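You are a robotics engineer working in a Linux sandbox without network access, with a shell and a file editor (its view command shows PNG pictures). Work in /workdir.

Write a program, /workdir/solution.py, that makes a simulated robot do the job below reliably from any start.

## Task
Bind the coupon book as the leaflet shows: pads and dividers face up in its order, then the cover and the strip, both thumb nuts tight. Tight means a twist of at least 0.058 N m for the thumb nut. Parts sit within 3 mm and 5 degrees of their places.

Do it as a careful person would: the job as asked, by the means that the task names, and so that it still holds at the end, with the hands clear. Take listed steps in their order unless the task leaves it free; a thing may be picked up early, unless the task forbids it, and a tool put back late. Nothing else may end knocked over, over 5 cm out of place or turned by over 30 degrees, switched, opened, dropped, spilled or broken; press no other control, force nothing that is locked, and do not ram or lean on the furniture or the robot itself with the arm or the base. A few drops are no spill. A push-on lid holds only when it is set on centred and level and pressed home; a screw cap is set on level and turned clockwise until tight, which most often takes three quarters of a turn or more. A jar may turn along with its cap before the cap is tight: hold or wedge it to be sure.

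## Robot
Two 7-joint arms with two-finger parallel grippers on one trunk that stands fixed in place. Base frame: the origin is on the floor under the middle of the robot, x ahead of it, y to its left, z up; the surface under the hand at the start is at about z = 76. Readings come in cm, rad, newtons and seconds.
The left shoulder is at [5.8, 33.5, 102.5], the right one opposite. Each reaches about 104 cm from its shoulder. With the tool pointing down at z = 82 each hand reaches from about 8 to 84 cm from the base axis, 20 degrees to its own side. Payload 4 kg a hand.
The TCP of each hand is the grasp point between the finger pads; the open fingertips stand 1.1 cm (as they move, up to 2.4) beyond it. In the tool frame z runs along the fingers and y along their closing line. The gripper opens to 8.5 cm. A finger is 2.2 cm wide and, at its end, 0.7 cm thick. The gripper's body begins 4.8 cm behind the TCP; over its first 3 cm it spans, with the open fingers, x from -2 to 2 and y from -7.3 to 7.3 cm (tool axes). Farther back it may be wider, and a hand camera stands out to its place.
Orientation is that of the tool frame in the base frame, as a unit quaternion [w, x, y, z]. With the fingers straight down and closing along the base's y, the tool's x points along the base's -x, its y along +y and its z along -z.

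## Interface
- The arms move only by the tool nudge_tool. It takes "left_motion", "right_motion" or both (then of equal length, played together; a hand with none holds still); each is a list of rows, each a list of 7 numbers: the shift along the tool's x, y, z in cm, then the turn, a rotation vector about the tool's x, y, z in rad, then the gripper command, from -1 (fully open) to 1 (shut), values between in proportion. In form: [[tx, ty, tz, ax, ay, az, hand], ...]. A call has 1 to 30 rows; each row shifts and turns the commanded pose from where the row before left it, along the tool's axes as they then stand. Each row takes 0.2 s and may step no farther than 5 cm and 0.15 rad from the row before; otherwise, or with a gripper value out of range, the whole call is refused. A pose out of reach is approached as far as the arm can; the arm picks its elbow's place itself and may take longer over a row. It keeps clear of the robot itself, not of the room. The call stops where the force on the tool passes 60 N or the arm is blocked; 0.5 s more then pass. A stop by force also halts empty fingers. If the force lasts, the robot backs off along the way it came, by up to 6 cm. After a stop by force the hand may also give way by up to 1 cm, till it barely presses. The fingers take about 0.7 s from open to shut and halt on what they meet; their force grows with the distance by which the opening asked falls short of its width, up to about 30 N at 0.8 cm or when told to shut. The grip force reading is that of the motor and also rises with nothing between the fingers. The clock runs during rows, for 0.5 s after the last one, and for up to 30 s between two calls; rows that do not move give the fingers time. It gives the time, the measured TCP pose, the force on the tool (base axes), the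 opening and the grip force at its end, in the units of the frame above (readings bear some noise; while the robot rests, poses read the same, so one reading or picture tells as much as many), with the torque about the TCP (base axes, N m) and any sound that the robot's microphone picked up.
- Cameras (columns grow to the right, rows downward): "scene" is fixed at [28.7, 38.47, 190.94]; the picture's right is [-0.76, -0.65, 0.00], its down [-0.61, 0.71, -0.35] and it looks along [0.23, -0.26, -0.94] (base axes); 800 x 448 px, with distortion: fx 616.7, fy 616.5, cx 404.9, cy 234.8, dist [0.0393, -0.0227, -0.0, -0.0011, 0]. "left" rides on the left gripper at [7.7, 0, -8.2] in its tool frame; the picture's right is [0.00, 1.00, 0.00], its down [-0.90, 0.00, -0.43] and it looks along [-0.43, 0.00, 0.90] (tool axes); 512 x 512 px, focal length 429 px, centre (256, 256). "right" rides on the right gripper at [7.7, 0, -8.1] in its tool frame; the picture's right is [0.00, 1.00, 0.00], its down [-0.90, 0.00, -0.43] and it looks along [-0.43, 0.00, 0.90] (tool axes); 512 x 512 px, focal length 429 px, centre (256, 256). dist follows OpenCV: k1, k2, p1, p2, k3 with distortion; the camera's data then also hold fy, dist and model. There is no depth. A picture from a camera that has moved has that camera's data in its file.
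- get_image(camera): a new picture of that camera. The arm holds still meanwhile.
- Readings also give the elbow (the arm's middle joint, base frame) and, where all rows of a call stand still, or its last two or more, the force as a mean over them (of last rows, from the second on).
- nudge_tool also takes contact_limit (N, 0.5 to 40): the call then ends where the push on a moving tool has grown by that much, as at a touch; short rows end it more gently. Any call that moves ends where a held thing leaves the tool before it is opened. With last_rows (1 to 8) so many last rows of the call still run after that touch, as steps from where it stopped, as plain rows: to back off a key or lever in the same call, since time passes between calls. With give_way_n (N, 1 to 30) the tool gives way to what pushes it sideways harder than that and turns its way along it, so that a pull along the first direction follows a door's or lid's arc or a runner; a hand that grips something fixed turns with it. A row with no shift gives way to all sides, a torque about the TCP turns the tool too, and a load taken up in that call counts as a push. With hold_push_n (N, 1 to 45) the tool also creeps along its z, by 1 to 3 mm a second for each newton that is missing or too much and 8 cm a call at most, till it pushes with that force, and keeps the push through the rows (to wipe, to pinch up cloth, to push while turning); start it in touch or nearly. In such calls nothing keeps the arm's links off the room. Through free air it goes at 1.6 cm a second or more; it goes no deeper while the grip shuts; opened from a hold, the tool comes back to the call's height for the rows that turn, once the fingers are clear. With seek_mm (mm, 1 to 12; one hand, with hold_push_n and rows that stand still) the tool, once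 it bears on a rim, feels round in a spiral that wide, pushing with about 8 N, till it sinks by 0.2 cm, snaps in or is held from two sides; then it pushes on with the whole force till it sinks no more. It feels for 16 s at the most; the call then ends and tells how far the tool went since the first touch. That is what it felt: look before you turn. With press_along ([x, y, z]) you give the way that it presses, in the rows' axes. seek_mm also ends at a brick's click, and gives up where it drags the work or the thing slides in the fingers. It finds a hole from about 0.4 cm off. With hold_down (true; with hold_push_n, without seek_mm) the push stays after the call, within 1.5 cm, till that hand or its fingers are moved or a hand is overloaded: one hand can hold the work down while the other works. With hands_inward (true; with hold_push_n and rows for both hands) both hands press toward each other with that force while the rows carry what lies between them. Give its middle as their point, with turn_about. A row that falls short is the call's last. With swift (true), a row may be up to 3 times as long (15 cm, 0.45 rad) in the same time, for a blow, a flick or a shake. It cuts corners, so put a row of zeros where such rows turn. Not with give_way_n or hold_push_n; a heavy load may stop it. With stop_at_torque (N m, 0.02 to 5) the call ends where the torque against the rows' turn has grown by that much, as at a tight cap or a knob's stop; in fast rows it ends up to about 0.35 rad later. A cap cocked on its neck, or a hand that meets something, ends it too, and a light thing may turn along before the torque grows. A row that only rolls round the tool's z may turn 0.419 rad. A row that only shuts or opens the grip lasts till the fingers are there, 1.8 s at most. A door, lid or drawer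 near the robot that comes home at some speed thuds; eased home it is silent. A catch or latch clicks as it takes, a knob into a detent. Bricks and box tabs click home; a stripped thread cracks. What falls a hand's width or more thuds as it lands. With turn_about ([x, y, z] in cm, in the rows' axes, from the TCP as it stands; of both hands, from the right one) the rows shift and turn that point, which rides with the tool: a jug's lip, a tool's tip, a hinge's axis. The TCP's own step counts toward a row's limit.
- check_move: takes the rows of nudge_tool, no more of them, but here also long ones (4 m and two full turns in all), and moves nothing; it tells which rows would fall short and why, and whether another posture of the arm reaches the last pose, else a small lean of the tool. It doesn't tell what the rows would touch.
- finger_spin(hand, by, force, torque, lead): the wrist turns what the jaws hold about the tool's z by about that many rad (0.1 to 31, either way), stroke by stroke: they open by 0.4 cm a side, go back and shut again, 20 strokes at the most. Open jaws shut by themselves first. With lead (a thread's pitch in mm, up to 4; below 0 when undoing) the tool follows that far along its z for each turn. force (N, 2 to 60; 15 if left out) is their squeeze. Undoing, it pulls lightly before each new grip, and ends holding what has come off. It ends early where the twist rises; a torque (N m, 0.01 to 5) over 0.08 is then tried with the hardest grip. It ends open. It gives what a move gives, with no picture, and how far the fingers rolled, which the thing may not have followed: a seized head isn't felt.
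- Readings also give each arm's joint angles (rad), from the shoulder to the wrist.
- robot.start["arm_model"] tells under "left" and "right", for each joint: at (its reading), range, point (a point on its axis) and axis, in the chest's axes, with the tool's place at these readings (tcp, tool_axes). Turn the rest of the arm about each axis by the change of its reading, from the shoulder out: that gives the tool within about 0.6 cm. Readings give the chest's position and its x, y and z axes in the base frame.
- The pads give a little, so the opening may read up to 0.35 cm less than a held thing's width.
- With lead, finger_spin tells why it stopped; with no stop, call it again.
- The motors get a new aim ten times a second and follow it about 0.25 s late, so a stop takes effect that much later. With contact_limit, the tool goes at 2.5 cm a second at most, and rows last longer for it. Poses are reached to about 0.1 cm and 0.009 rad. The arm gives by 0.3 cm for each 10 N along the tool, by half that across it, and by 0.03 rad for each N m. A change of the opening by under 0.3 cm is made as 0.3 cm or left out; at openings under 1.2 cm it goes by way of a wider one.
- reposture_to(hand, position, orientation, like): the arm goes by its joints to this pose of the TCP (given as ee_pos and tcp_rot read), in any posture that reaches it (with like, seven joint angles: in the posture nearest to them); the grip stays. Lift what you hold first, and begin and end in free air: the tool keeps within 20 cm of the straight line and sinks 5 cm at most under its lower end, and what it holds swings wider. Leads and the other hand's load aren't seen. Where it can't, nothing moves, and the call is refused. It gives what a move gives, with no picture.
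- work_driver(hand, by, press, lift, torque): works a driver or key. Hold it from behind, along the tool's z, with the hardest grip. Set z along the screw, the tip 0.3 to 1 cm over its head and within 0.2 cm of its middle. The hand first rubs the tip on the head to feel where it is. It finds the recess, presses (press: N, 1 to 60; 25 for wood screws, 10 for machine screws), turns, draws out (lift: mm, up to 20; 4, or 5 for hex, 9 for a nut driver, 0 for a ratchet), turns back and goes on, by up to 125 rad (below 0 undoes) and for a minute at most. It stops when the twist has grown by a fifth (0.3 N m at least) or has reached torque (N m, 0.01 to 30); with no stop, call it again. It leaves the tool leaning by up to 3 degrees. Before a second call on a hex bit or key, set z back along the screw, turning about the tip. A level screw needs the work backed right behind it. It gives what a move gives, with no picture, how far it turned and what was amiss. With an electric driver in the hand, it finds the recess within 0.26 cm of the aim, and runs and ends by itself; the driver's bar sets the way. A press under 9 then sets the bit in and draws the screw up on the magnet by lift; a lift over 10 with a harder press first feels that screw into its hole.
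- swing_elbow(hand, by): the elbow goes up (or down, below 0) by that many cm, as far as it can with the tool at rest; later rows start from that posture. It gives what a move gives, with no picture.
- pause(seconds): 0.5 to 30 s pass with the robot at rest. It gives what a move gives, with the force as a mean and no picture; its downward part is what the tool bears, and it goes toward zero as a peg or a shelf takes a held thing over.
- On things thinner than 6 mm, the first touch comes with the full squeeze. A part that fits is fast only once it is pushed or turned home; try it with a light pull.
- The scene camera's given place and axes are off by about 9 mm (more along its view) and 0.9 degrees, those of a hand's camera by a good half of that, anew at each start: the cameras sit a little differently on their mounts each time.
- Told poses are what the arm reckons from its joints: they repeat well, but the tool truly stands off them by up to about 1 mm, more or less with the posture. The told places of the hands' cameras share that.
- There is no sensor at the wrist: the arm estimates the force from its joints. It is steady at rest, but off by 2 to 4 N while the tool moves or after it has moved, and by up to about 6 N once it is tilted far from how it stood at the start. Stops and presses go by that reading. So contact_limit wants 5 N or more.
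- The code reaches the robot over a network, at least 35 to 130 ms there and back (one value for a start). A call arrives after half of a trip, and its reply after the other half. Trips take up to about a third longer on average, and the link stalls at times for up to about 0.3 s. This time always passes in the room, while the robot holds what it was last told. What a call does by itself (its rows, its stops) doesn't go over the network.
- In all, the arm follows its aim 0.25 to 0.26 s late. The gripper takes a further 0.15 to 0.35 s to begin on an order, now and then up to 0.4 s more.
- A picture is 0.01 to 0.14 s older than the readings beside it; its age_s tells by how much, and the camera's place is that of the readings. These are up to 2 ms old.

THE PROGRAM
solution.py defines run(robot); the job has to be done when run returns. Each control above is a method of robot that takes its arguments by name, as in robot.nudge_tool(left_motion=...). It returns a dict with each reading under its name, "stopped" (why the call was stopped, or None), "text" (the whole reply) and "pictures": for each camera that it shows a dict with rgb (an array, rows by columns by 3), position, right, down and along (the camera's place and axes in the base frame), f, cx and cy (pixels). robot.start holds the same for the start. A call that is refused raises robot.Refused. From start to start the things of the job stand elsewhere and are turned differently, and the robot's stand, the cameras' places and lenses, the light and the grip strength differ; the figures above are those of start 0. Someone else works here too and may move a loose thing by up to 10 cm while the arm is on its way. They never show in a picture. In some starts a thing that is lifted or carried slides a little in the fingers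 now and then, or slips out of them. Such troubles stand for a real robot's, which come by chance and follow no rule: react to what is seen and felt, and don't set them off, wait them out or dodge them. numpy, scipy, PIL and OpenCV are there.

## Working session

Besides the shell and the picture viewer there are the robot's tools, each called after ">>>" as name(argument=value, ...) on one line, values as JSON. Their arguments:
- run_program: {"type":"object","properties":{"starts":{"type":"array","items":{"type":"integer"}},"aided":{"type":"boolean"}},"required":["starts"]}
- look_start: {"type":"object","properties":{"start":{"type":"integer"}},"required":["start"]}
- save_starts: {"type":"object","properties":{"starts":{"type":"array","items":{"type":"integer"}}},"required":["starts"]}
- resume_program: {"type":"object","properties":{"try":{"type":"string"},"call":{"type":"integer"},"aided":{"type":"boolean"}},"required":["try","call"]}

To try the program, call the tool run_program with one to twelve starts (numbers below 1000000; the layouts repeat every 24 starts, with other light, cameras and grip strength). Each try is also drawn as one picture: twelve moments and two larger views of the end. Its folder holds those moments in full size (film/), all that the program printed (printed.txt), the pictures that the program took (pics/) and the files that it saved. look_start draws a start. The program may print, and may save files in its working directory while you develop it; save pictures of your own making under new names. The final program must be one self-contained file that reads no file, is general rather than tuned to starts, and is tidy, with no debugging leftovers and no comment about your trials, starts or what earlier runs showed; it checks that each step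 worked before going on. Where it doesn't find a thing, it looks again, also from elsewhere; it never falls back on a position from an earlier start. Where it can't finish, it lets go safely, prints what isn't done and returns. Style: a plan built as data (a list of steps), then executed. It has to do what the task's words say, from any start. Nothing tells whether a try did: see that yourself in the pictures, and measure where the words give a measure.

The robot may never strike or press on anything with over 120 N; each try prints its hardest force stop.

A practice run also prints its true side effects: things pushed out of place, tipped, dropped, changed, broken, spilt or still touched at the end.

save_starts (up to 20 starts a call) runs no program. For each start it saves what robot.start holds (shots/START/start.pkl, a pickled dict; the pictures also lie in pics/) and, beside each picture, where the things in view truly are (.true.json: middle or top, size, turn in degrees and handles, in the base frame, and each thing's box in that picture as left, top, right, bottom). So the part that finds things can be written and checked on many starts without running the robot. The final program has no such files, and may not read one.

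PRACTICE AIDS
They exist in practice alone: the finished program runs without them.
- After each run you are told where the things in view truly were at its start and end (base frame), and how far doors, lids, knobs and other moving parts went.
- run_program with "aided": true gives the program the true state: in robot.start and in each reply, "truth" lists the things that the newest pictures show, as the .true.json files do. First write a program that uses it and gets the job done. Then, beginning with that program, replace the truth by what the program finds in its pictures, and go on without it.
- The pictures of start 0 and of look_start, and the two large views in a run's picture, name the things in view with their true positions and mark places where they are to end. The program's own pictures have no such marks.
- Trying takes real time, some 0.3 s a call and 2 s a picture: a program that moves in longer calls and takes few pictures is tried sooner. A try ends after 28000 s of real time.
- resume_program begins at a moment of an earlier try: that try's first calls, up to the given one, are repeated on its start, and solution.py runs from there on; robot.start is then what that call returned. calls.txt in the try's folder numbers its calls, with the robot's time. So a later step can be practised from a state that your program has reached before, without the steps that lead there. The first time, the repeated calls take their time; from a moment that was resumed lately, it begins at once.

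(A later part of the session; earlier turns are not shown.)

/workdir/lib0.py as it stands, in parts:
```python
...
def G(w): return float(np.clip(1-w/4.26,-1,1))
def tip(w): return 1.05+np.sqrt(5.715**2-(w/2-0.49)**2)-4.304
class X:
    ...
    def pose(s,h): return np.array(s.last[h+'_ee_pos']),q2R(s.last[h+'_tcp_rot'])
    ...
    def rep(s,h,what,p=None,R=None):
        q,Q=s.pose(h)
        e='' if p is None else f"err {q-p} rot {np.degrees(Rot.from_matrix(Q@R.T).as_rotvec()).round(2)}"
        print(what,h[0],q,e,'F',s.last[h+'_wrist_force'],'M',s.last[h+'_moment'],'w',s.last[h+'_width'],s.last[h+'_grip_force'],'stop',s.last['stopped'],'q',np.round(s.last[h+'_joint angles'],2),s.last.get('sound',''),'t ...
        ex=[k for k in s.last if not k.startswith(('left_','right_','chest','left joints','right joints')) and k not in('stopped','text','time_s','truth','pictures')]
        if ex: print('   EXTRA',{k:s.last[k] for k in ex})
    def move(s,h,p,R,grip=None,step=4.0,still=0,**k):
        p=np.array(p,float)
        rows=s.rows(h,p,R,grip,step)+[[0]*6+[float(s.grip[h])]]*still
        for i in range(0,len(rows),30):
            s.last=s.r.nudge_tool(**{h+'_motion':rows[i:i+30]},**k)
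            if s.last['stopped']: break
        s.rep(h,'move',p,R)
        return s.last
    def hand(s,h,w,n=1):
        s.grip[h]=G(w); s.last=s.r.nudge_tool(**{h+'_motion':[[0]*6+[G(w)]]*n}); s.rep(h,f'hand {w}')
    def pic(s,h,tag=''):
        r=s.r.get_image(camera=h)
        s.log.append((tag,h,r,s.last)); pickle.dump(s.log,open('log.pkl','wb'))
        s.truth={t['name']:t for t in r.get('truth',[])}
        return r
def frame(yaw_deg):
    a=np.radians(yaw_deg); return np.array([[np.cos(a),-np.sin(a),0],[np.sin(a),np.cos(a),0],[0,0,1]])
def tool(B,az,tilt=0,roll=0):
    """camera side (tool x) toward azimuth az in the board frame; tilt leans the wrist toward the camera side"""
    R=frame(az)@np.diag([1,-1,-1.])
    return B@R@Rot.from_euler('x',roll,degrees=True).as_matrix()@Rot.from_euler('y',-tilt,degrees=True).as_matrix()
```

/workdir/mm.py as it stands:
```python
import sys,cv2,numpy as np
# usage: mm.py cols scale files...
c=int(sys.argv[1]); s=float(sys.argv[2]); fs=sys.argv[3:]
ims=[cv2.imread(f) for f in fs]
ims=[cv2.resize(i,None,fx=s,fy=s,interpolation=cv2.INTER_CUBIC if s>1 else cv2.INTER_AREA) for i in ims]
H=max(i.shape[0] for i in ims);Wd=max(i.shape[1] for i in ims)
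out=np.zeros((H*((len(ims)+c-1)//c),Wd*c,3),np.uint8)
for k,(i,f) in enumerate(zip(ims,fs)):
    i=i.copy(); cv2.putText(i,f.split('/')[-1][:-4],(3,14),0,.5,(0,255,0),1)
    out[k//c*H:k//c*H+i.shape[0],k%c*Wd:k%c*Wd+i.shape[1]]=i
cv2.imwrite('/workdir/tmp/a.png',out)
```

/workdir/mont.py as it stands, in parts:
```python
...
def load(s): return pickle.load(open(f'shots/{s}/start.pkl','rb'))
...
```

```bash
cd /workdir; grep -v -e EXTRA runs/006_start9/printed.txt | sed 's/stop stopped in row \([0-9]*\).* q \[/STOP\1 q [/; s/ q \[.*//' | cut -c1-200 | head -58; P=runs/006_start9/pics; python3 mm.py 4 .8 $(ls $P/*left.png | sed -n '2,17p')
```

```text
offset 0 0
move l [44.55 35.94 84.86] err [ 0.03 -0.05  0.  ] rot [ 0.08 -0.08 -0.08] F [1.1, -0.4, -0.3] M [0.1, 0.12, 0.27] w 5.41 17.6 stop None
move l [44.48 36.   84.12] err [-0.04  0.01 -0.04] rot [ 0.16  0.   -0.08] F [1.5, 0.1, -1.1] M [-0.04, 0.33, 0.22] w 5.41 16.9 stop None
down l [44.49 36.01 83.13] err [-0.03  0.02 -0.73] rot [ 0.16  0.   -0.24] F [1.5, -0.2, 0.5] M [-0.09, 0.34, 0.14] w 5.41 17.3 stop None
    [('blue coupon pad', [44.5, 36.0, 81.6], -90.0, 0), ('back cover', [44.5, 36.0, 79.3], -90.0, 0)]
offset 0 0.1
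move l [44.74 35.96 84.89] err [ 0.12 -0.03  0.03] rot [ 0.08 -0.08 -0.24] F [0.9, 0.0, -1.6] M [-0.13, 0.01, -0.18] w 5.41 17.4 stop None
move l [44.57 36.05 84.02] err [-0.05  0.06 -0.14] rot [ 0.08 -0.08  0.25] F [0.8, -0.7, 0.3] M [0.08, 0.19, 0.08] w 5.41 17.0 stop None
down l [44.58 36.04 83.03] err [-0.04  0.05 -0.83] rot [ 0.08 -0.08  0.25] F [1.5, 0.0, 0.6] M [0.16, 0.31, 0.2] w 5.41 16.9 stop None
    [('blue coupon pad', [44.6, 36.0, 81.5], -90.0, 0), ('back cover', [44.5, 36.0, 79.3], -90.0, 0)]
offset 0 0.17
move l [44.66 35.97 84.83] err [-0.03 -0.02 -0.03] rot [ 0.08 -0.08 -0.24] F [0.3, -0.1, -0.3] M [0.22, 0.14, -0.1] w 5.41 17.0 stop None
move l [44.65 35.97 84.12] err [-0.04 -0.02 -0.04] rot [ 0.08 -0.08  0.25] F [1.9, 0.4, 0.5] M [0.0, 0.35, 0.34] w 5.41 17.2 stop None
down l [44.67 35.99 83.18] err [-0.02  0.   -0.68] rot [ 0.08 -0.08  0.25] F [0.5, 0.1, 0.1] M [0.17, 0.13, 0.13] w 5.41 16.9 stop None
    [('blue coupon pad', [44.7, 35.9, 81.6], -90.0, 0), ('back cover', [44.6, 36.0, 79.3], -89.0, 0)]
offset 0 0.25
move l [44.72 35.97 84.87] err [-0.05 -0.02  0.01] rot [ 0.08 -0.08 -0.08] F [1.0, -2.2, -0.5] M [0.26, 0.15, -0.02] w 5.41 16.9 stop None
move l [44.79 35.99 84.18] err [0.02 0.   0.02] rot [-0.32  0.16 -0.08] F [1.7, -1.4, 0.4] M [0.32, 0.29, 0.15] w 5.41 17.8 stop None
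down l [44.89 35.96 83.89] err [ 0.12 -0.03  0.03] rot [ 0.   -0.16 -0.24] F [1.4, -0.5, 0.6] M [0.08, 0.31, 0.11] w 5.41 16.7 STOP7
    [('blue coupon pad', [44.9, 35.9, 82.3], -90.0, 0), ('back cover', [44.7, 36.0, 79.3], -89.0, 0)]
offset 0.15 0
move l [44.51 35.86 84.88] err [-0.01  0.02  0.02] rot [-0.16  0.16 -0.24] F [0.8, -0.1, 1.0] M [0.23, 0.33, 0.1] w 5.41 17.0 stop None
move l [44.44 35.84 84.11] err [-0.08  0.   -0.05] rot [ 0.   -0.16  0.41] F [1.2, 0.4, 1.5] M [0.01, 0.23, 0.13] w 5.41 17.2 stop None
down l [44.51 35.82 83.9 ] err [-0.01 -0.02  0.04] rot [ 0.   -0.16  0.41] F [2.6, -0.3, 1.9] M [0.09, 0.44, 0.08] w 5.41 17.1 STOP7
    [('blue coupon pad', [44.5, 35.8, 82.3], -89.0, 0), ('back cover', [44.6, 36.0, 79.3], -89.0, 0)]
offset -0.15 0
move l [44.56 36.16 84.82] err [ 0.04  0.02 -0.04] rot [-0.    0.49  0.  ] F [1.9, -0.3, 1.0] M [0.16, 0.32, 0.07] w 5.41 16.6 stop None
move l [44.48 36.11 84.2 ] err [-0.04 -0.03  0.04] rot [ 0.   -0.32  0.  ] F [1.9, -1.5, 0.7] M [0.5, 0.25, 0.14] w 5.41 16.8 stop None
down l [44.53 36.18 83.16] err [ 0.01  0.04 -0.7 ] rot [ 0.   -0.16  0.  ] F [1.4, 0.0, 0.1] M [0.05, 0.19, 0.35] w 5.41 17.3 stop None
    [('blue coupon pad', [44.5, 36.1, 81.6], -90.0, 0), ('back cover', [44.5, 36.1, 79.3], -90.0, 0)]
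offset 0 -0.17
move l [44.48 35.94 84.92] err [ 0.13 -0.05  0.06] rot [-0.08  0.4   0.  ] F [1.1, -1.0, 1.0] M [0.14, 0.4, -0.12] w 5.41 16.7 stop None
move l [44.33 36.   84.04] err [-0.02  0.01 -0.12] rot [ 0.   -0.16  0.09] F [1.1, -1.0, 0.5] M [0.2, 0.25, 0.17] w 5.41 17.3 stop None
down l [44.32 36.05 83.88] err [-0.03  0.06  0.02] rot [ 0.   -0.49  0.  ] F [1.7, -0.9, 0.5] M [0.21, 0.26, 0.13] w 5.41 16.9 STOP6
    [('blue coupon pad', [44.3, 36.0, 82.3], -90.0, 0), ('back cover', [44.5, 36.1, 79.3], -90.0, 0)]
move l [44.52 35.94 84.78] err [ 0.   -0.05 -0.08] rot [-0.    0.16  0.  ] F [2.2, 0.9, -1.3] M [0.03, 0.4, 0.23] w 5.41 16.5 stop None
move l [44.47 36.03 84.18] err [-0.05  0.04  0.02] rot [-0.08  0.24  0.09] F [1.9, -0.1, -0.8] M [0.08, 0.31, 0.29] w 5.41 16.7 stop None
down l [44.46 35.97 83.18] err [-0.06 -0.02 -0.68] rot [-0.08  0.24  0.  ] F [0.8, 0.9, -0.4] M [-0.14, 0.31, 0.17] w 5.41 17.1 stop None
down l [44.53 35.98 82.28] err [ 0.01 -0.01 -1.58] rot [-0.08  0.24  0.  ] F [1.5, 0.6, 1.9] M [0.06, 0.38, 0.41] w 5.41 16.9 stop None
down l [44.45 36.03 81.41] err [-0.07  0.04 -2.45] rot [-0.08  0.24  0.  ] F [0.1, -1.3, 1.4] M [0.23, 0.19, 0.28] w 5.41 17.0 stop None
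down l [44.49 36.02 80.51] err [-0.03  0.03 -3.35] rot [-0.08  0.24  0.  ] F [1.8, -1.2, 0.7] M [0.18, 0.36, 0.13] w 5.41 17.0 stop None
down l [44.5  36.02 79.62] err [-0.02  0.03 -4.24] rot [-0.08  0.24  0.  ] F [1.9, -0.8, 0.1] M [0.28, 0.5, 0.09] w 5.41 16.7 stop None
side l [44.37 35.99 79.63] err [-0.15  0.   -4.23] rot [-0.08  0.24  0.  ] F [1.9, -0.2, -0.1] M [0.33, 0.46, 0.08] w 5.41 16.9 stop None
side l [44.38 35.99 79.63] err [-0.14  0.   -4.23] rot [-0.08  0.24  0.  ] F [1.9, -0.2, -0.1] M [0.33, 0.46, 0.08] w 5.41 16.6 stop None
side l [44.19 35.99 79.62] err [-0.33  0.   -4.24] rot [-0.08  0.24  0.  ] F [2.2, -0.3, -0.1] M [0.32, 0.34, 0.01] w 5.41 17.1 stop None
side l [44.07 35.98 79.61] err [-0.45 -0.01 -4.25] rot [-0.08  0.24  0.  ] F [2.1, -0.1, -1.3] M [0.25, 0.41, -0.06] w 5.41 16.8 stop None
    [('blue coupon pad', [44.1, 35.9, 77.7], -90.0, 1), ('back cover', [44.1, 35.9, 79.3], -90.0, 0)]
side l [44.51 35.99 79.6 ] err [-0.01  0.   -4.26] rot [-0.08  0.24  0.  ] F [0.6, -0.8, -0.7] M [0.06, 0.11, -0.15] w 5.41 16.9 stop None
hand 6.4 l [44.51 35.99 79.6 ]  F [0.6, -0.8, -0.3] M [0.05, 0.11, -0.17] w 6.44 0.0 stop None
    [('blue coupon pad', [44.5, 36.0, 77.2], -90.0, 0), ('back cover', [44.5, 36.0, 79.3], -90.0, 0)]
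move l [44.44 35.97 86.06] err [-0.08 -0.02  0.06] rot [ 0.16 -0.32  0.09] F [2.2, 0.0, -0.9] M [0.17, 0.47, -0.11] w 6.44 0.0 stop None
move l [39.99 54.05 85.99] err [-0.03  0.06 -0.01] rot [ 0.    0.   -0.16] F [2.5, 0.5, 1.1] M [-0.15, 0.45, 0.03] w 6.72 0.0 stop None
move l [40.03 53.98 79.13] err [ 0.01  -0.01  -0.036] rot [ 0.16  0.16 -0.16] F [2.5, -0.7, 0.3] M [0.01, 0.19, 0.23] w 6.72 0.1 stop None
hand 5.1 l [40.02 53.97 79.16]  F [2.6, -0.7, 0.5] M [0.0, 0.21, 0.23] w 5.41 16.8 stop None
move l [40.04 54.06 82.02] err [0.02 0.07 0.02] rot [-0.08 -0.08  0.4 ] F [3.1, 0.6, 1.0] M [-0.16, 0.41, -0.1] w 5.41 16.8 stop None
move l [40.03 53.92 79.23] err [ 0.01  -0.07   0.014] rot [-0.24 -0.08 -0.16] F [0.8, 0.3, 0.0] M [-0.07, 0.19, 0.21] w 5.41 17.0 stop None
hand 6.6 l [40.03 53.92 79.23]  F [0.5, 0.5, 0.0] M [-0.06, 0.16, 0.19] w 6.6 0.1 stop None
move l [40.07 53.99 86.08] err [0.05 0.   0.08] rot [0.24 0.08 0.  ] F [2.2, -0.8, -1.7] M [0.08, 0.41, -0.07] w 6.6 0.1 stop None
```

View /workdir/tmp/a.png

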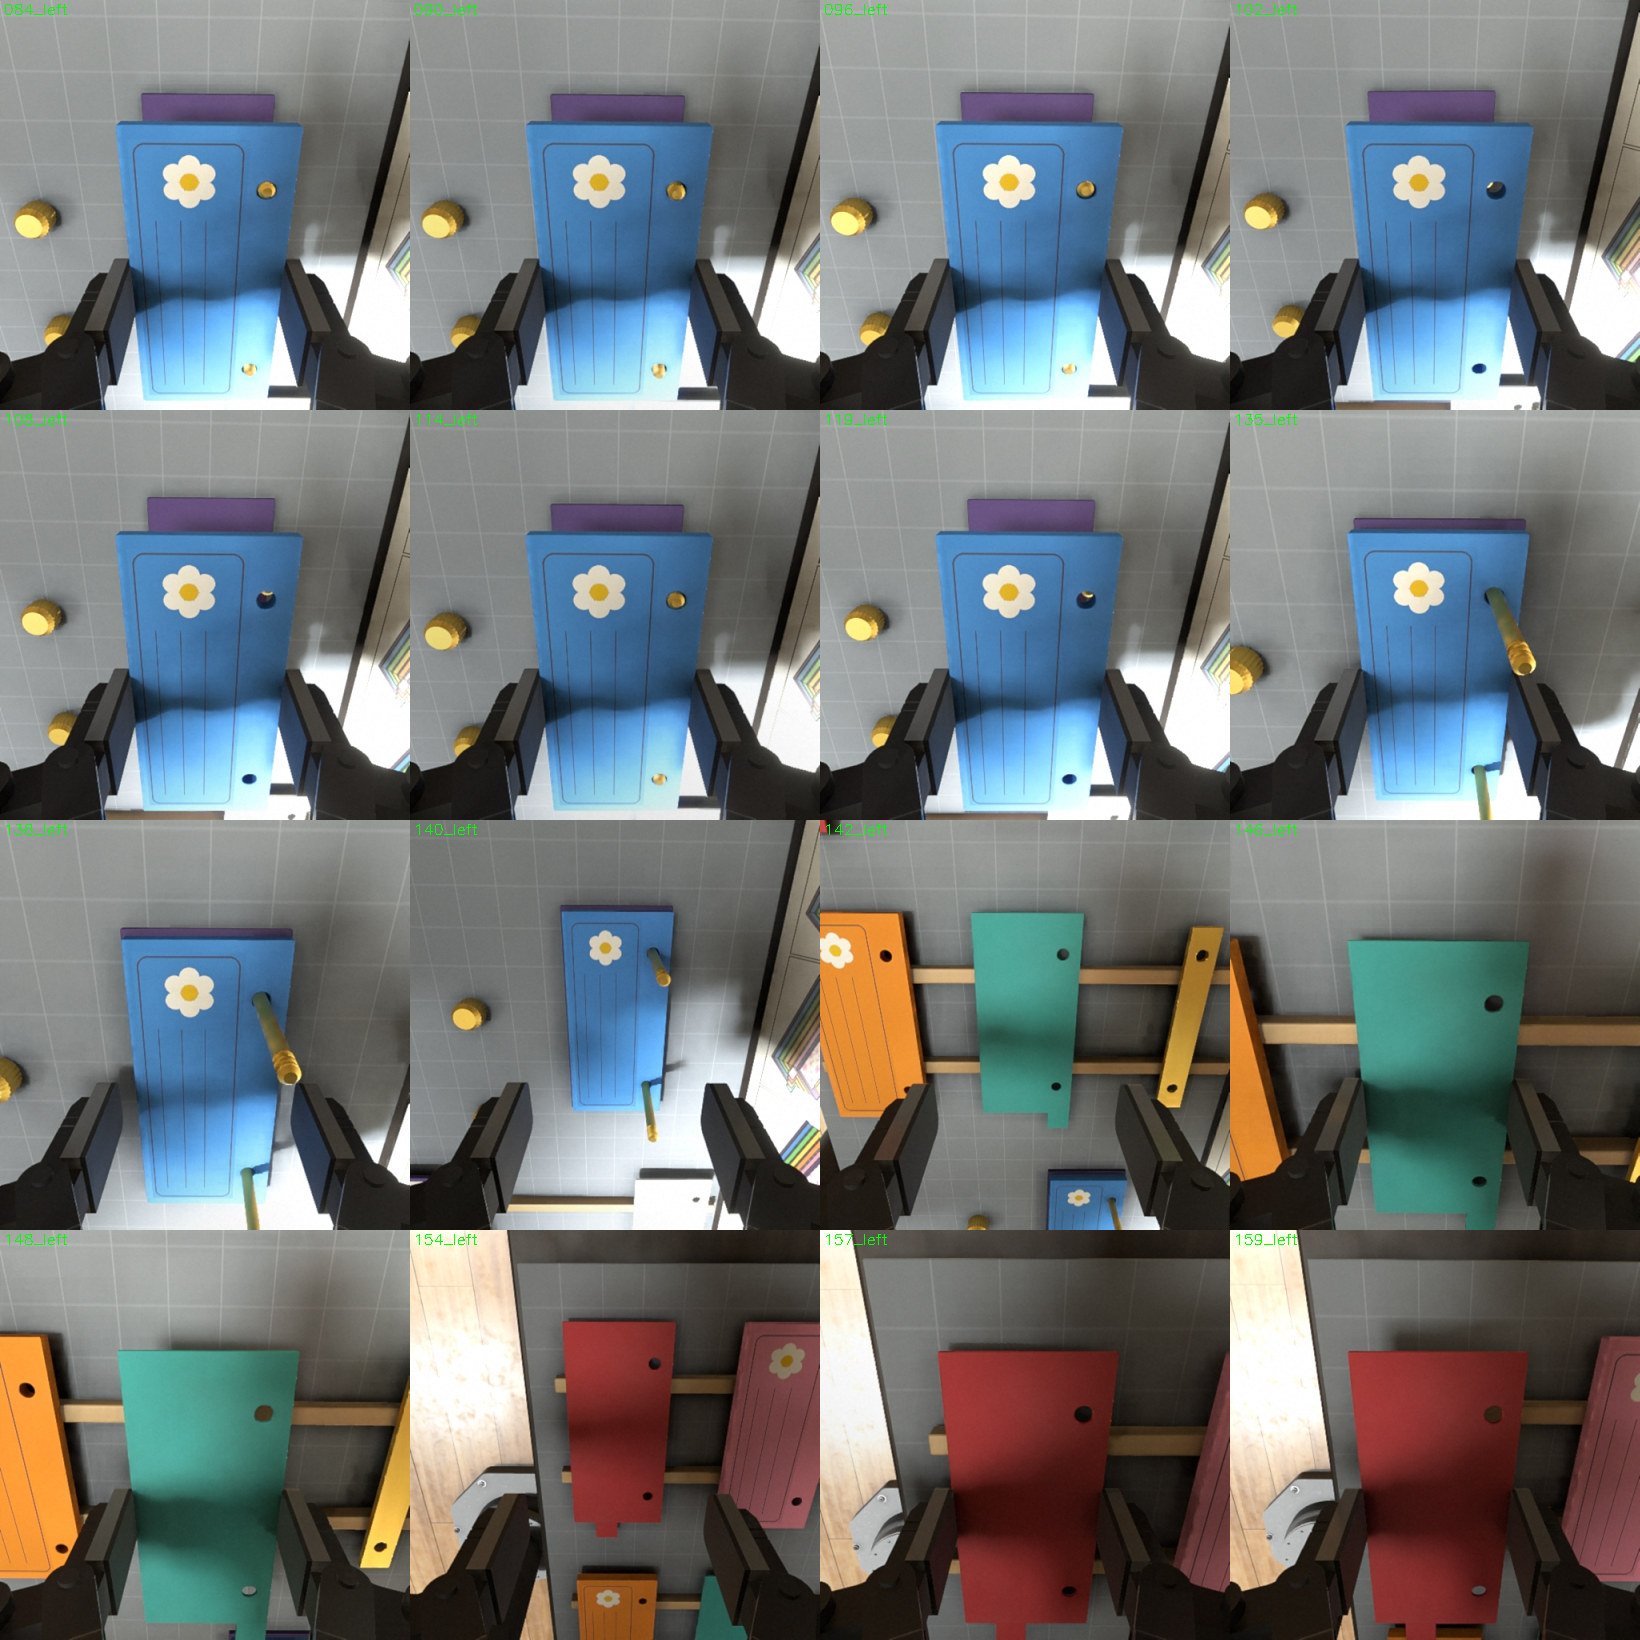

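```bash
cd /workdir; cat lib0.py > solution.py; cat >> solution.py <<'E'
def run(robot):
    x=X(robot); h='left'; x.grip[h]=G(6.6)
    o=np.array([48.72,53.99,0]); B=frame(-90)
    W=lambda u,v,z: o+B@np.array([u,v,z])
    R=tool(B,180)
    top=77.45
    for name,u,v,wd,th in [('teal',0.1,-8.7,5.4,.2),('green',-16.5,0,5.4,.6),('brown',52.5,0,5.4,.2),('yellow',52.5,-8.7,5.4,.6),('red',-16.4,-17.3,5.4,.2),('orange',0,-17.4,5.4,.6),('white',36,0,5.4,.2),('pink',-16.5,-8.7,5.4,.6),('cover',36,-17.4,5.6,.25),('strip',0,0,1.5,.3)]:
        print('==',name)
        x.move(h,W(u+1,v-1,87),R,grip=G(wd+1.1)); x.pic(h,'look '+name)
        x.move(h,W(u,v,81),R)
        zg=77.2+tip(wd); x.move(h,W(u,v,zg),R,step=.5,contact_limit=10); x.hand(h,wd-.3)
        zg=x.pose(h)[0][2]; under=zg-77.4
        x.move(h,W(u,v,87),R,step=2)
        x.move(h,W(21.5,-8.5,87.5),R,still=2); r=x.pic(h,'hover '+name)
        bc=[t for t in r['truth'] if t['name']=='back cover']; print(bc)
        pv=-4.2+(1.8 if name=='strip' else 0)
        for du,dv in [(0,0),(.07,0),(-.07,0),(0,.07),(0,-.07),(0,0)]:
            x.move(h,W(18+du,pv+dv,82+under+1.0),R); x.move(h,W(18+du,pv+dv,82+under+.3),R,step=.15)
            x.last=robot.nudge_tool(left_motion=[[0,0,.1,0,0,0,x.grip[h]]]*10,contact_limit=6); x.rep(h,'down')
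            if not x.last['stopped']: break
        else: return
        x.pic(h,'in '+name)
        x.move(h,W(18+du,pv+dv,top+0.1+tip(wd)),R,step=.4,contact_limit=8)
        x.hand(h,wd+1); top+=th
        x.move(h,W(18,-4.2,87),R,step=2); r=x.pic(h,'after '+name)
        print([(t['name'],t['centre'],t['yaw'],t['tilt']) for t in r['truth'] if abs(t['centre'][1]-36)<2 and abs(t['centre'][0]-45)<3])
E
```

```text
(no output)
```

>>> resume_program(try="runs/006_start9", call=139, aided=true)

```text
start 9: the program ran to its end; ended at 344 s after 160 calls; force stops 0; side effects: none; picture: runs/007_start9/film.png
truly, at the start (base frame, cm): blue coupon pad middle [40.0, 18.0, 77.7], turned -90.0 degrees; teal tab divider middle [40.0, 53.4, 77.5], turned -90.0 degrees; green coupon pad middle [48.7, 70.5, 77.7], turned -90.0 degrees; brown tab divider middle [48.7, 0.9, 77.5], turned -90.0 degrees; yellow coupon pad middle [40.0, 1.5, 77.7], turned -90.0 degrees; red tab divider middle [31.3, 69.9, 77.5], turned -90.0 degrees; orange coupon pad middle [31.3, 54.0, 77.7], turned -90.0 degrees; white tab divider middle [48.7, 17.4, 77.5], turned -90.0 degrees; pink coupon pad middle [40.0, 70.5, 77.7], turned -90.0 degrees; floral front cover middle [31.3, 18.0, 77.5], turned -90.0 degrees; binding strip middle [48.7, 54.0, 77.5], turned -90.0 degrees; thumb nut middle [36.3, 36.4, 77.2], turned 120.0 degrees; thumb nut middle [36.3, 29.2, 77.2], turned 47.0 degrees; box lid middle [62.0, -1.0, 85.7], turned -90.0 degrees; gift box middle [62.0, -1.0, 80.8], turned -90.0 degrees; blue card offcut middle [66.0, 13.0, 76.0], turned -28.0 degrees
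truly, at the end (base frame, cm): blue coupon pad middle [44.6, 35.9, 77.2], turned -90.0 degrees; teal tab divider middle [44.5, 35.4, 77.5], turned -90.0 degrees; green coupon pad middle [48.7, 70.5, 77.7], turned -90.0 degrees; brown tab divider middle [44.5, 35.3, 77.7], turned -89.0 degrees; yellow coupon pad middle [44.6, 35.9, 78.1], turned -90.0 degrees; red tab divider middle [44.6, 35.4, 78.4], turned -90.0 degrees; orange coupon pad middle [44.5, 36.0, 78.8], turned -90.0 degrees; white tab divider middle [44.5, 35.3, 79.2], turned -90.0 degrees; pink coupon pad middle [44.5, 36.0, 79.5], turned -90.0 degrees; floral front cover middle [44.5, 35.9, 80.0], turned -90.0 degrees; binding strip middle [46.3, 36.0, 80.3], turned -90.0 degrees; thumb nut middle [36.3, 36.4, 77.2], turned 120.0 degrees; thumb nut middle [36.3, 29.2, 77.2], turned 47.0 degrees; back cover middle [44.5, 35.9, 79.3], turned -90.0 degrees; grey work board middle [39.5, 36.0, 76.7], turned -90.0 degrees; book leaflet middle [62.6, 35.9, 89.3], turned -90.0 degrees
truly, parts that move: lemon print bag clip lever turns from 0 (shut) to 20 (open) degrees: -0 at the start, -0 to -0 on the way, -0 at the end; top right drawer cabinet drawer slides from 0 (shut) to 315 (open) mm: 0 at the start, 0 to 0 on the way, 0 at the end
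  t 329.3
move l [48.72 53.97 79.72] err [ 0.    -0.02   0.065] rot [-0.   -0.16 -0.16] F [1.2, -0.6, 0.3] M [0.1, 0.35, 0.19] w 2.6 0.0 stop None q [-0.49  0.7  -0.05  1.73  0.05  0.7  -1.15]  t 330.4
hand 1.2 l [48.72 53.97 79.73]  F [1.3, -0.4, 0.4] M [0.09, 0.34, 0.18] w 1.48 18.4 stop None q [-0.49  0.7  -0.05  1.73  0.05  0.7  -1.15]  t 331.9
move l [48.65 54.02 86.87] err [-0.07  0.03 -0.13] rot [-0.   -0.16 -0.16] F [1.2, -1.3, -1.4] M [0.25, 0.13, 0.06] w 1.48 18.0 stop None q [-0.51  0.58 -0.08  1.67  0.05  0.89 -1.15]  t 334.0
move l [40.25 32.48 87.53] err [ 0.03 -0.01  0.03] rot [-0.16  0.16 -0.16] F [2.4, -0.6, -0.8] M [0.08, 0.4, 0.03] w 1.48 18.1 stop None q [-0.09  0.34 -0.13  2.09  0.06  0.72 -1.64]  t 336.2
[{'name': 'back cover', 'centre': [44.5, 35.9, 79.3], 'size': [12.4, 5.6, 5.4], 'yaw': -90.0, 'tilt': 0, 'foot_top_z': [76.6, 82.0]}]
move l [46.33 36.07 85.27] err [ 0.01  0.08 -0.06] rot [ 0.24 -0.24  0.4 ] F [0.7, -0.3, 0.6] M [0.08, 0.24, -0.05] w 1.48 18.2 stop None q [-0.14  0.48 -0.09  1.93  0.07  0.72 -1.57]  t 337.3
move l [46.24 35.96 84.68] err [-0.08 -0.03  0.05] rot [-0.08  0.24 -0.16] F [3.1, 0.6, -0.4] M [0.1, 0.67, 0.11] w 1.48 18.7 stop None q [-0.15  0.5  -0.09  1.94  0.06  0.71 -1.55]  t 338.9
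down l [46.35 35.95 83.71]  F [2.0, -0.6, 0.6] M [0.08, 0.49, 0.08] w 1.48 17.9 stop None q [-0.14  0.52 -0.09  1.94  0.07  0.68 -1.56]  t 341.4
move l [46.28 35.99 83.48] err [-0.04   0.     0.025] rot [-0.24  0.08 -0.16] F [1.4, -0.9, 1.1] M [0.02, 0.4, 0.18] w 1.48 18.2 stop None q [-0.14  0.52 -0.09  1.95  0.07  0.68 -1.55]  t 342.3
hand 2.5 l [46.28 35.99 83.48]  F [1.5, -0.2, 1.3] M [0.03, 0.39, 0.18] w 2.52 0.0 stop None q [-0.14  0.52 -0.09  1.95  0.07  0.68 -1.55]  t 343.4
move l [44.5  35.96 86.95] err [-0.02 -0.03 -0.05] rot [ 0.24 -0.24  0.4 ] F [0.9, 0.5, -0.1] M [-0.1, 0.29, -0.03] w 2.52 0.1 stop None q [-0.14  0.42 -0.09  1.97  0.06  0.75 -1.56]  t 344.4
[('blue coupon pad', [44.6, 35.9, 77.2], -90.0, 0), ('teal tab divider', [44.5, 35.4, 77.5], -90.0, 0), ('brown tab divider', [44.5, 35.3, 77.7], -89.0, 0), ('yellow coupon pad', [44.6, 35.9, 78.1], -90.0, 0), ('red tab divider', [44.6, 35.4, 78.4], -90.0, 0), ('orange coupon pad', [44.5, 36.0, 78.8], -90.0, 0), ('white tab divider', [44.5, 35.3, 79.2], -90.0, 0), ('pink coupon pad', [44.5, 36.0, 79.5], -90.0, 0), ('floral front cover', [44.5, 35.9, 80.0], -90.0, 0), ('binding strip', [46.3, 36.0, 80.3], -90.0, 0), ('back cover', [44.5, 35.9, 79.3], -90.0, 0)]
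```

```bash
cd /workdir; grep -v -e EXTRA runs/007_start9/printed.txt | sed 's/stop stopped in row \([0-9]*\).* q \[/STOP\1 q [/' | cut -c1-220 | sed -n '/== green/,/== yellow/p' | head -24; grep -c STOP runs/007_start9/printed.txt; grep 'stopped in' runs/007_start9/printed.txt | grep -v EXTRA | cut -c1-200; cat > sel.py <<'E'
import pickle,sys,cv2,numpy as np
log=pickle.load(open(sys.argv[1]+'/log.pkl','rb')); key=sys.argv[2]; c=int(sys.argv[3]); s=float(sys.argv[4])
ims=[]
for i,(tag,h,r,l) in enumerate(log):
    if any(k in tag for k in key.split(',')):
        im=cv2.resize(r['pictures'][h]['rgb'][:,:,::-1],None,fx=s,fy=s,interpolation=cv2.INTER_AREA if s<1 else cv2.INTER_CUBIC); cv2.putText(im,f'{i} {tag}',(3,14),0,.5,(0,255,0),1); ims.append(im)
while len(ims)%c: ims.append(ims[0]*0)
cv2.imwrite('/workdir/tmp/a.png',np.vstack([np.hstack(ims[i:i+c]) for i in range(0,len(ims),c)]))
E
python3 sel.py runs/007_start9 'hover,look green,in green' 4 .8
```

```text
== green
move l [47.77 69.53 86.82] err [ 0.05  0.04 -0.18] rot [-0.32  0.32 -0.16] F [1.0, -0.9, -0.4] M [0.07, 0.04, -0.12] w 6.39 0.0 stop None q [-0.74  0.74 -0.03  1.35  0.02  1.06 -0.86]  t 169.3
move l [48.74 70.51 81.02] err [0.02 0.02 0.02] rot [ 0.16 -0.    0.32] F [2.3, 0.4, -0.2] M [-0.05, 0.32, -0.04] w 6.44 0.1 stop None q [-0.73  0.84 -0.02  1.36  0.02  0.94 -0.87]  t 170.3
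move l [48.68 70.49 80.65] err [-0.04  -0.     1.434] rot [ 0.32 -0.65 -0.16] F [1.1, 0.5, 1.3] M [-0.12, 0.2, 0.06] w 6.39 0.0 STOP4 q [-0.74  0.84 -0.02  1.37  0.02  0.92 -0.85]  t 171.6
hand 5.1000000000000005 l [48.77 70.43 80.57]  F [2.2, 1.3, -0.9] M [-0.05, 0.52, -0.01] w 5.12 0.1 stop None q [-0.73  0.85 -0.01  1.36  0.02  0.93 -0.86]  t 172.8
move l [48.62 70.52 87.05] err [-0.1   0.03  0.05] rot [-0.   -0.32  0.16] F [0.8, 1.0, -1.7] M [-0.22, 0.13, -0.22] w 5.12 0.2 stop None q [-0.73  0.76 -0.01  1.31  0.    1.07 -0.85]  t 174.2
move l [40.18 32.52 87.57] err [-0.04  0.03  0.07] rot [-0.16  0.   -0.16] F [1.9, 0.6, -0.6] M [0.06, 0.52, -0.01] w 5.12 0.0 stop None q [-0.04  0.33 -0.05  2.1   0.02  0.71 -1.6 ]  t 177.1
[{'name': 'back cover', 'centre': [44.5, 36.0, 79.3], 'size': [12.4, 5.6, 5.4], 'yaw': -90.0, 'tilt': 0, 'foot_top_z': [76.6, 82.0]}]
move l [44.57 36.07 86.11] err [ 0.05  0.08 -0.06] rot [-0.08  0.08  0.16] F [1.1, 0.8, 0.5] M [-0.18, 0.26, -0.01] w 5.12 0.0 stop None q [-0.13  0.44 -0.06  1.98  0.04  0.73 -1.53]  t 178.1
move l [44.43 35.91 85.47] err [-0.09 -0.08  0.  ] rot [ 0.16 -0.   -0.16] F [0.8, -0.4, 1.3] M [0.17, 0.29, 0.22] w 5.12 0.0 stop None q [-0.12  0.45 -0.06  1.99  0.04  0.7  -1.53]  t 179.7
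down l [44.48 35.89 84.53]  F [0.3, 0.0, 0.3] M [0.22, 0.14, 0.27] w 5.12 0.1 stop None q [-0.12  0.47 -0.06  2.    0.04  0.67 -1.53]  t 182.2
move l [44.47 36.07 79.69] err [-0.05   0.08  -0.076] rot [ 0.16 -0.    0.32] F [-0.2, -0.8, 0.0] M [0.1, 0.2, 0.24] w 5.12 0.1 stop None q [-0.11  0.57 -0.04  2.04  0.04  0.53 -1.54]  t 185.2
hand 6.4 l [44.48 36.07 79.68]  F [-0.2, -0.7, -0.2] M [0.11, 0.21, 0.24] w 6.39 0.0 stop None q [-0.11  0.57 -0.04  2.04  0.04  0.53 -1.54]  t 186.4
move l [44.55 36.01 87.09] err [0.03 0.02 0.09] rot [ 0.16 -0.16 -0.16] F [0.6, 0.0, 0.0] M [0.02, 0.08, -0.1] w 6.39 0.0 stop None q [-0.14  0.42 -0.08  1.97  0.05  0.75 -1.54]  t 187.8
[('blue coupon pad', [44.5, 36.0, 77.2], -90.0, 0), ('teal tab divider', [44.5, 35.5, 77.6], -90.0, 0), ('back cover', [44.5, 36.0, 79.3], -90.0, 0)]
== brown
move l [47.68  0.35 87.17] err [-0.04 -0.14  0.17] rot [-0.24  0.08 -0.16] F [-0.2, 1.4, 0.3] M [-0.19, 0.1, 0.01] w 6.39 0.0 stop None q [ 0.62  0.68 -0.07  1.46  0.05  1.   -2.27]  t 190.3
move l [48.7   1.56 80.98] err [-0.02  0.07 -0.02] rot [-0.24  0.08 -0.16] F [1.3, -0.4, 1.4] M [0.07, 0.31, -0.1] w 6.39 0.1 stop None q [ 0.58  0.78 -0.08  1.52  0.07  0.85 -2.25]  t 191.5
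move l [48.72  1.51 79.17] err [ 0.     0.02  -0.046] rot [ 0.08 -0.24  0.32] F [1.5, 0.1, 0.2] M [0.07, 0.17, 0.09] w 6.39 0.0 stop None q [ 0.6   0.8  -0.06  1.53  0.07  0.81 -2.27]  t 192.9
hand 5.1000000000000005 l [48.72  1.51 79.17]  F [1.6, 0.2, 0.2] M [0.07, 0.19, 0.09] w 5.41 17.0 stop None q [ 0.6   0.8  -0.06  1.53  0.07  0.81 -2.27]  t 194.2
move l [48.76  1.48 87.02] err [ 0.04 -0.01  0.02] rot [ 0.    0.32 -0.08] F [1.6, -0.8, 0.1] M [0.2, 0.21, -0.07] w 5.41 17.1 stop None q [ 0.59  0.69 -0.07  1.45  0.05  1.01 -2.24]  t 195.7
move l [40.19 32.45 87.62] err [-0.03 -0.04  0.12] rot [ 0.24 -0.08 -0.16] F [1.1, 0.9, 1.3] M [0.04, 0.04, 0.04] w 5.41 17.0 stop None q [-0.04  0.33 -0.07  2.1   0.04  0.71 -1.62]  t 198.5
[{'name': 'back cover', 'centre': [44.5, 36.0, 79.3], 'size': [12.4, 5.6, 5.4], 'yaw': -90.0, 'tilt': 0, 'foot_top_z': [76.6, 82.0]}]
move l [44.63 36.04 84.66] err [ 0.11  0.05 -0.11] rot [-0.08  0.08  0.16] F [1.6, -0.9, 0.4] M [0.01, 0.34, -0.07] w 5.41 17.3 stop None q [-0.12  0.47 -0.05  1.99  0.04  0.69 -1.52]  t 199.5
0
move l [48.68 70.49 80.65] err [-0.04  -0.     1.434] rot [ 0.32 -0.65 -0.16] F [1.1, 0.5, 1.3] M [-0.12, 0.2, 0.06] w 6.39 0.0 stop stopped in row 4 (left hand): the force on the tool changed by as m
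```

View /workdir/tmp/a.png

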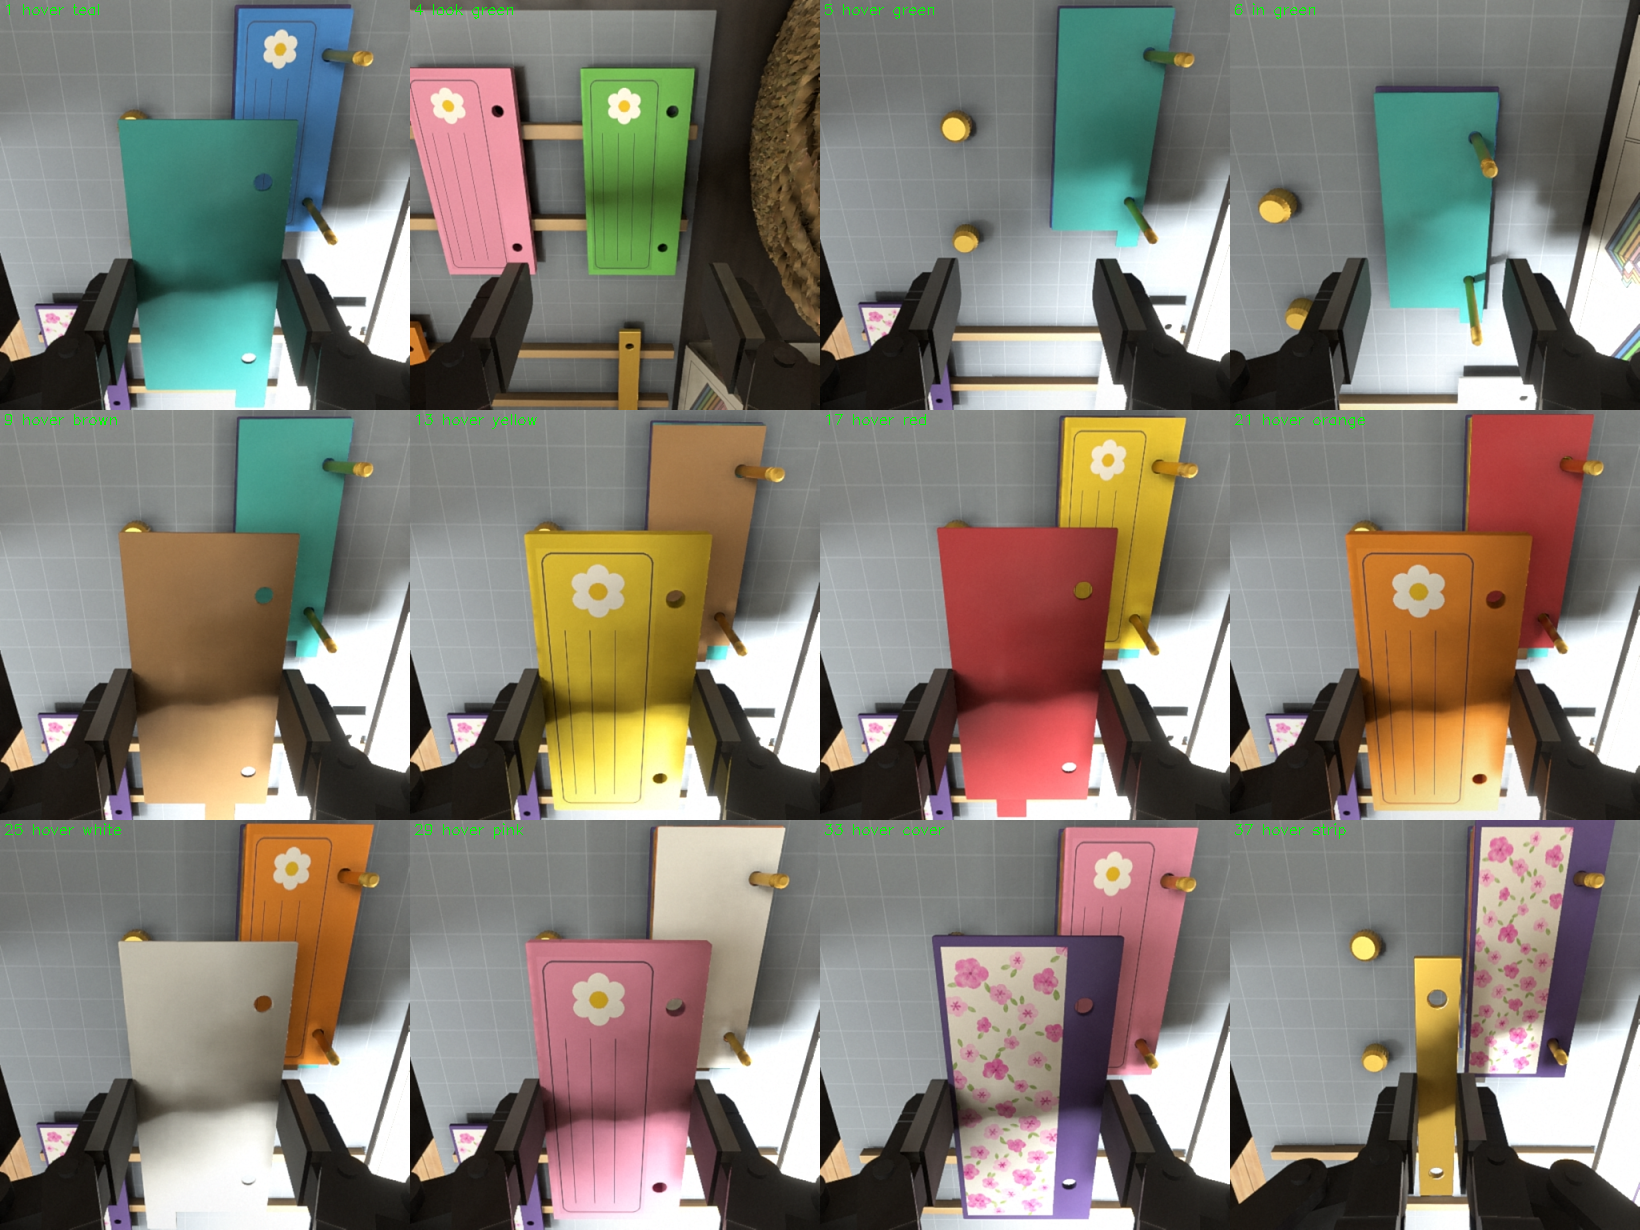

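```bash
cd /workdir; grep -n -B1 -A3 '169.3' runs/007_start9/calls.txt; cat lib0.py > solution.py; cat >> solution.py <<'E'
def run(robot):
    x=X(robot); h='left'; x.grip[h]=G(6.4)
    o=np.array([48.72,53.99,0]); B=frame(-90)
    W=lambda u,v,z: o+B@np.array([u,v,z])
    for u in (-20,-17,-14,-11,-8):
        x.move(h,W(u,4,97),tool(B,270),still=2,grip=-1); x.pic(h,'basket')
    x.move(h,W(0,-5,97),tool(B,180))
    top=77.65
    for name,u,v,wd,th,ou,tl,ro in [('green',-16.5,0,5.4,.6,4.5,30,7),('brown',52.5,0,5.4,.2,0,0,5),('yellow',52.5,-8.7,5.4,.6,0,0,0),('red',-16.4,-17.3,5.4,.2,0,0,0),('orange',0,-17.4,5.4,.6,0,0,0),('white',36,0,5.4,.2,0,0,5),('pink',-16.5,-8.7,5.4,.6,0,25,0),('cover',36,-17.4,5.6,.25,0,0,0),('strip',0,0,1.5,.3,0,0,0)]:
        print('==',name)
        R=tool(B,180,-tl,-ro); print(B.T@R)
        cs=np.array([[a*1.1,b*wd/2+c*b*.7,tip(wd)] for a in(-1,1) for b in(-1,1) for c in (0,1)])@R.T
        low=cs[:,2].min(); k=cs[:,2].argmin()
        zl=76.75 if ro else 77.15 if not tl else 76.9
        # TCP so that the closing line passes the middle of the piece
        P=W(u+ou,v,zl-low); mid=P+R[:,2]*(P[2]-77.6)/-R[2,2]; P[:2]+=W(u+ou,v,0)[:2]-mid[:2]
        off=P-W(u,v,77.4)
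        x.move(h,P-R[:,2]*7,R,grip=G(wd+.9)); x.pic(h,'look '+name)
        x.move(h,P-R[:,2]*2,R)
        x.move(h,P,R,step=.5,contact_limit=10); x.hand(h,wd-.3); x.pic(h,'grip '+name)
        off=x.pose(h)[0]-W(u,v,77.4)
        x.move(h,P+[0,0,1.5]-B[:,1]*1,R,step=2);x.move(h,W(u,v-2,85)+off,R,step=2)
        x.move(h,W(21.5,-8.5,85.5)+off,R,still=2); r=x.pic(h,'hover '+name)
        print([(t['name'],t['centre'],t['yaw'],t['tilt']) for t in r['truth'] if t['name']=='back cover' or name in t['name']])
        pv=-4.2+(1.8 if name=='strip' else 0)
        for du,dv in [(0,0),(.1,0),(-.1,0),(0,.1),(0,-.1),(0,.2),(0,-.2)]:
            x.move(h,W(18+du,pv+dv,83)+off,R); x.move(h,W(18+du,pv+dv,82.3)+off,R,step=.15)
            x.move(h,W(18+du,pv+dv,81.3)+off,R,step=.1,contact_limit=6)
            if not x.last['stopped']: break
        else: return
        x.pic(h,'in '+name)
        x.move(h,W(18+du,pv+dv,top+0.1+(77.4-zl))+off,R,step=.4,contact_limit=8)
        x.hand(h,wd+1); top+=th
        x.move(h,W(18,-4.2,86)+off,R,step=2); r=x.pic(h,'after '+name)
        print([(t['name'],t['centre'],t['yaw'],t['tilt']) for t in r['truth'] if name in t['name']])
E
```

```text
155-155 166.9 s get_image
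156:156 169.3 s nudge_tool
157:157 169.3 s get_image
158-158 170.3 s nudge_tool
159-159 171.6 s nudge_tool
160-160 172.8 s nudge_tool
```

>>> resume_program(try="runs/007_start9", call=157, aided=true)

```text
start 9: the program ran to its end; ended at 305 s after 114 calls; force stops 0; side effects: book orange is still touched; picture: runs/008_start9/film.png
truly, at the start (base frame, cm): blue coupon pad middle [40.0, 18.0, 77.7], turned -90.0 degrees; teal tab divider middle [40.0, 53.4, 77.5], turned -90.0 degrees; green coupon pad middle [48.7, 70.5, 77.7], turned -90.0 degrees; brown tab divider middle [48.7, 0.9, 77.5], turned -90.0 degrees; yellow coupon pad middle [40.0, 1.5, 77.7], turned -90.0 degrees; red tab divider middle [31.3, 69.9, 77.5], turned -90.0 degrees; orange coupon pad middle [31.3, 54.0, 77.7], turned -90.0 degrees; white tab divider middle [48.7, 17.4, 77.5], turned -90.0 degrees; pink coupon pad middle [40.0, 70.5, 77.7], turned -90.0 degrees; floral front cover middle [31.3, 18.0, 77.5], turned -90.0 degrees; binding strip middle [48.7, 54.0, 77.5], turned -90.0 degrees; thumb nut middle [36.3, 36.4, 77.2], turned 120.0 degrees; thumb nut middle [36.3, 29.2, 77.2], turned 47.0 degrees; box lid middle [62.0, -1.0, 85.7], turned -90.0 degrees; gift box middle [62.0, -1.0, 80.8], turned -90.0 degrees; blue card offcut middle [66.0, 13.0, 76.0], turned -28.0 degrees
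truly, at the end (base frame, cm): blue coupon pad middle [44.4, 36.1, 77.2], turned -93.0 degrees; teal tab divider middle [44.4, 35.5, 77.5], turned -92.0 degrees; green coupon pad middle [44.4, 36.0, 77.9], turned -93.0 degrees; brown tab divider middle [44.4, 35.5, 78.3], turned -93.0 degrees; yellow coupon pad middle [38.2, 10.0, 77.7], turned -89.0 degrees; red tab divider middle [44.1, 35.4, 81.2], turned -89.0 degrees; orange coupon pad middle [44.4, 36.0, 82.5], turned -90.0 degrees; white tab divider middle [48.7, 17.4, 77.5], turned -90.0 degrees; pink coupon pad middle [40.0, 70.5, 77.7], turned -90.0 degrees; floral front cover middle [31.3, 18.0, 77.5], turned -90.0 degrees; binding strip middle [48.7, 54.0, 77.5], turned -90.0 degrees; thumb nut middle [36.3, 36.4, 77.2], turned 120.0 degrees; thumb nut middle [36.3, 29.2, 77.2], turned 47.0 degrees; back cover middle [44.4, 36.1, 79.3], turned -93.0 degrees; grey work board middle [39.5, 36.0, 76.7], turned -90.0 degrees; book leaflet middle [62.6, 35.9, 89.3], turned -90.0 degrees
truly, parts that move: lemon print bag clip lever turns from 0 (shut) to 20 (open) degrees: -0 at the start, -0 to -0 on the way, -0 at the end; grey floral bag clip lever turns from 0 (shut) to 20 (open) degrees: -0 at the start, -0 to -0 on the way, -0 at the end; top right drawer cabinet drawer slides from 0 (shut) to 315 (open) mm: 0 at the start, 0 to 0 on the way, 0 at the end
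] err [ 0.03  0.02 -0.07] rot [-0.08 -0.08  0.16] F [0.3, -0.5, -0.2] M [-0.07, 0.05, 0.14] w 5.41 17.3 stop None q [ 0.03  0.48  0.15  2.01 -0.12  0.66 -1.37]  t 294.3
move l [44.46 36.1  83.8 ] err [0.03 0.04 0.75] rot [-0.   -0.16 -0.16] F [1.0, -0.3, 0.6] M [-0.05, 0.14, 0.17] w 5.41 17.8 stop stopped in row 7 (left hand): the force on the tool changed by as much as was asked; the commanded pose now lies on the row's line, as far along as the tool got q [ 0.03  0.48  0.15  2.02 -0.12  0.65 -1.37]  t 296.3
   EXTRA {'stopped in row 7 (left hand)': "the force on the tool changed by as much as was asked; the commanded pose now lies on the row's line, as far along as the tool got"}
move l [44.7  36.04 84.77] err [-0.03 -0.02  0.02] rot [ 0.08 -0.24 -0.16] F [1.0, -0.2, -0.1] M [0.08, 0.2, -0.12] w 5.41 17.3 stop None q [ 0.04  0.46  0.16  2.   -0.11  0.68 -1.38]  t 297.0
move l [44.72 36.09 84.23] err [-0.01  0.03  0.18] rot [ 0.    0.   -0.16] F [1.5, 0.6, 4.8] M [-0.13, 0.31, 0.16] w 5.41 17.2 stop None q [ 0.03  0.48  0.16  2.   -0.12  0.67 -1.37]  t 298.6
move l [44.79 36.11 84.01] err [0.06 0.05 0.96] rot [ 0.08 -0.24 -0.16] F [1.5, 0.1, 2.0] M [0.04, 0.26, 0.17] w 5.41 17.2 stop stopped in row 6 (left hand): the force on the tool changed by as much as was asked; the commanded pose now lies on the row's line, as far along as the tool got q [ 0.04  0.48  0.16  2.   -0.12  0.66 -1.37]  t 300.3
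   EXTRA {'stopped in row 6 (left hand)': "the force on the tool changed by as much as was asked; the commanded pose now lies on the row's line, as far along as the tool got"}
move l [44.24 35.97 84.73] err [-0.09 -0.09 -0.02] rot [0.   0.65 0.4 ] F [1.7, -0.6, -1.0] M [0.0, 0.3, -0.07] w 5.41 17.1 stop None q [ 0.04  0.46  0.17  2.   -0.11  0.7  -1.38]  t 301.0
move l [44.41 36.05 84.07] err [ 0.08 -0.01  0.02] rot [ 0.08 -0.08 -0.08] F [1.1, -0.5, -1.3] M [0.05, 0.25, 0.28] w 5.41 17.2 stop None q [ 0.04  0.48  0.16  2.01 -0.12  0.66 -1.37]  t 302.6
move l [44.36 36.07 83.81] err [0.03 0.01 0.76] rot [ 0.32 -0.32 -0.16] F [1.4, -0.5, -0.3] M [0.12, 0.36, 0.22] w 5.41 17.2 stop stopped in row 7 (left hand): the force on the tool changed by as much as was asked; the commanded pose now lies on the row's line, as far along as the tool got q [ 0.04  0.48  0.16  2.02 -0.12  0.65 -1.37]  t 304.6
   EXTRA {'stopped in row 7 (left hand)': "the force on the tool changed by as much as was asked; the commanded pose now lies on the row's line, as far along as the tool got"}
```

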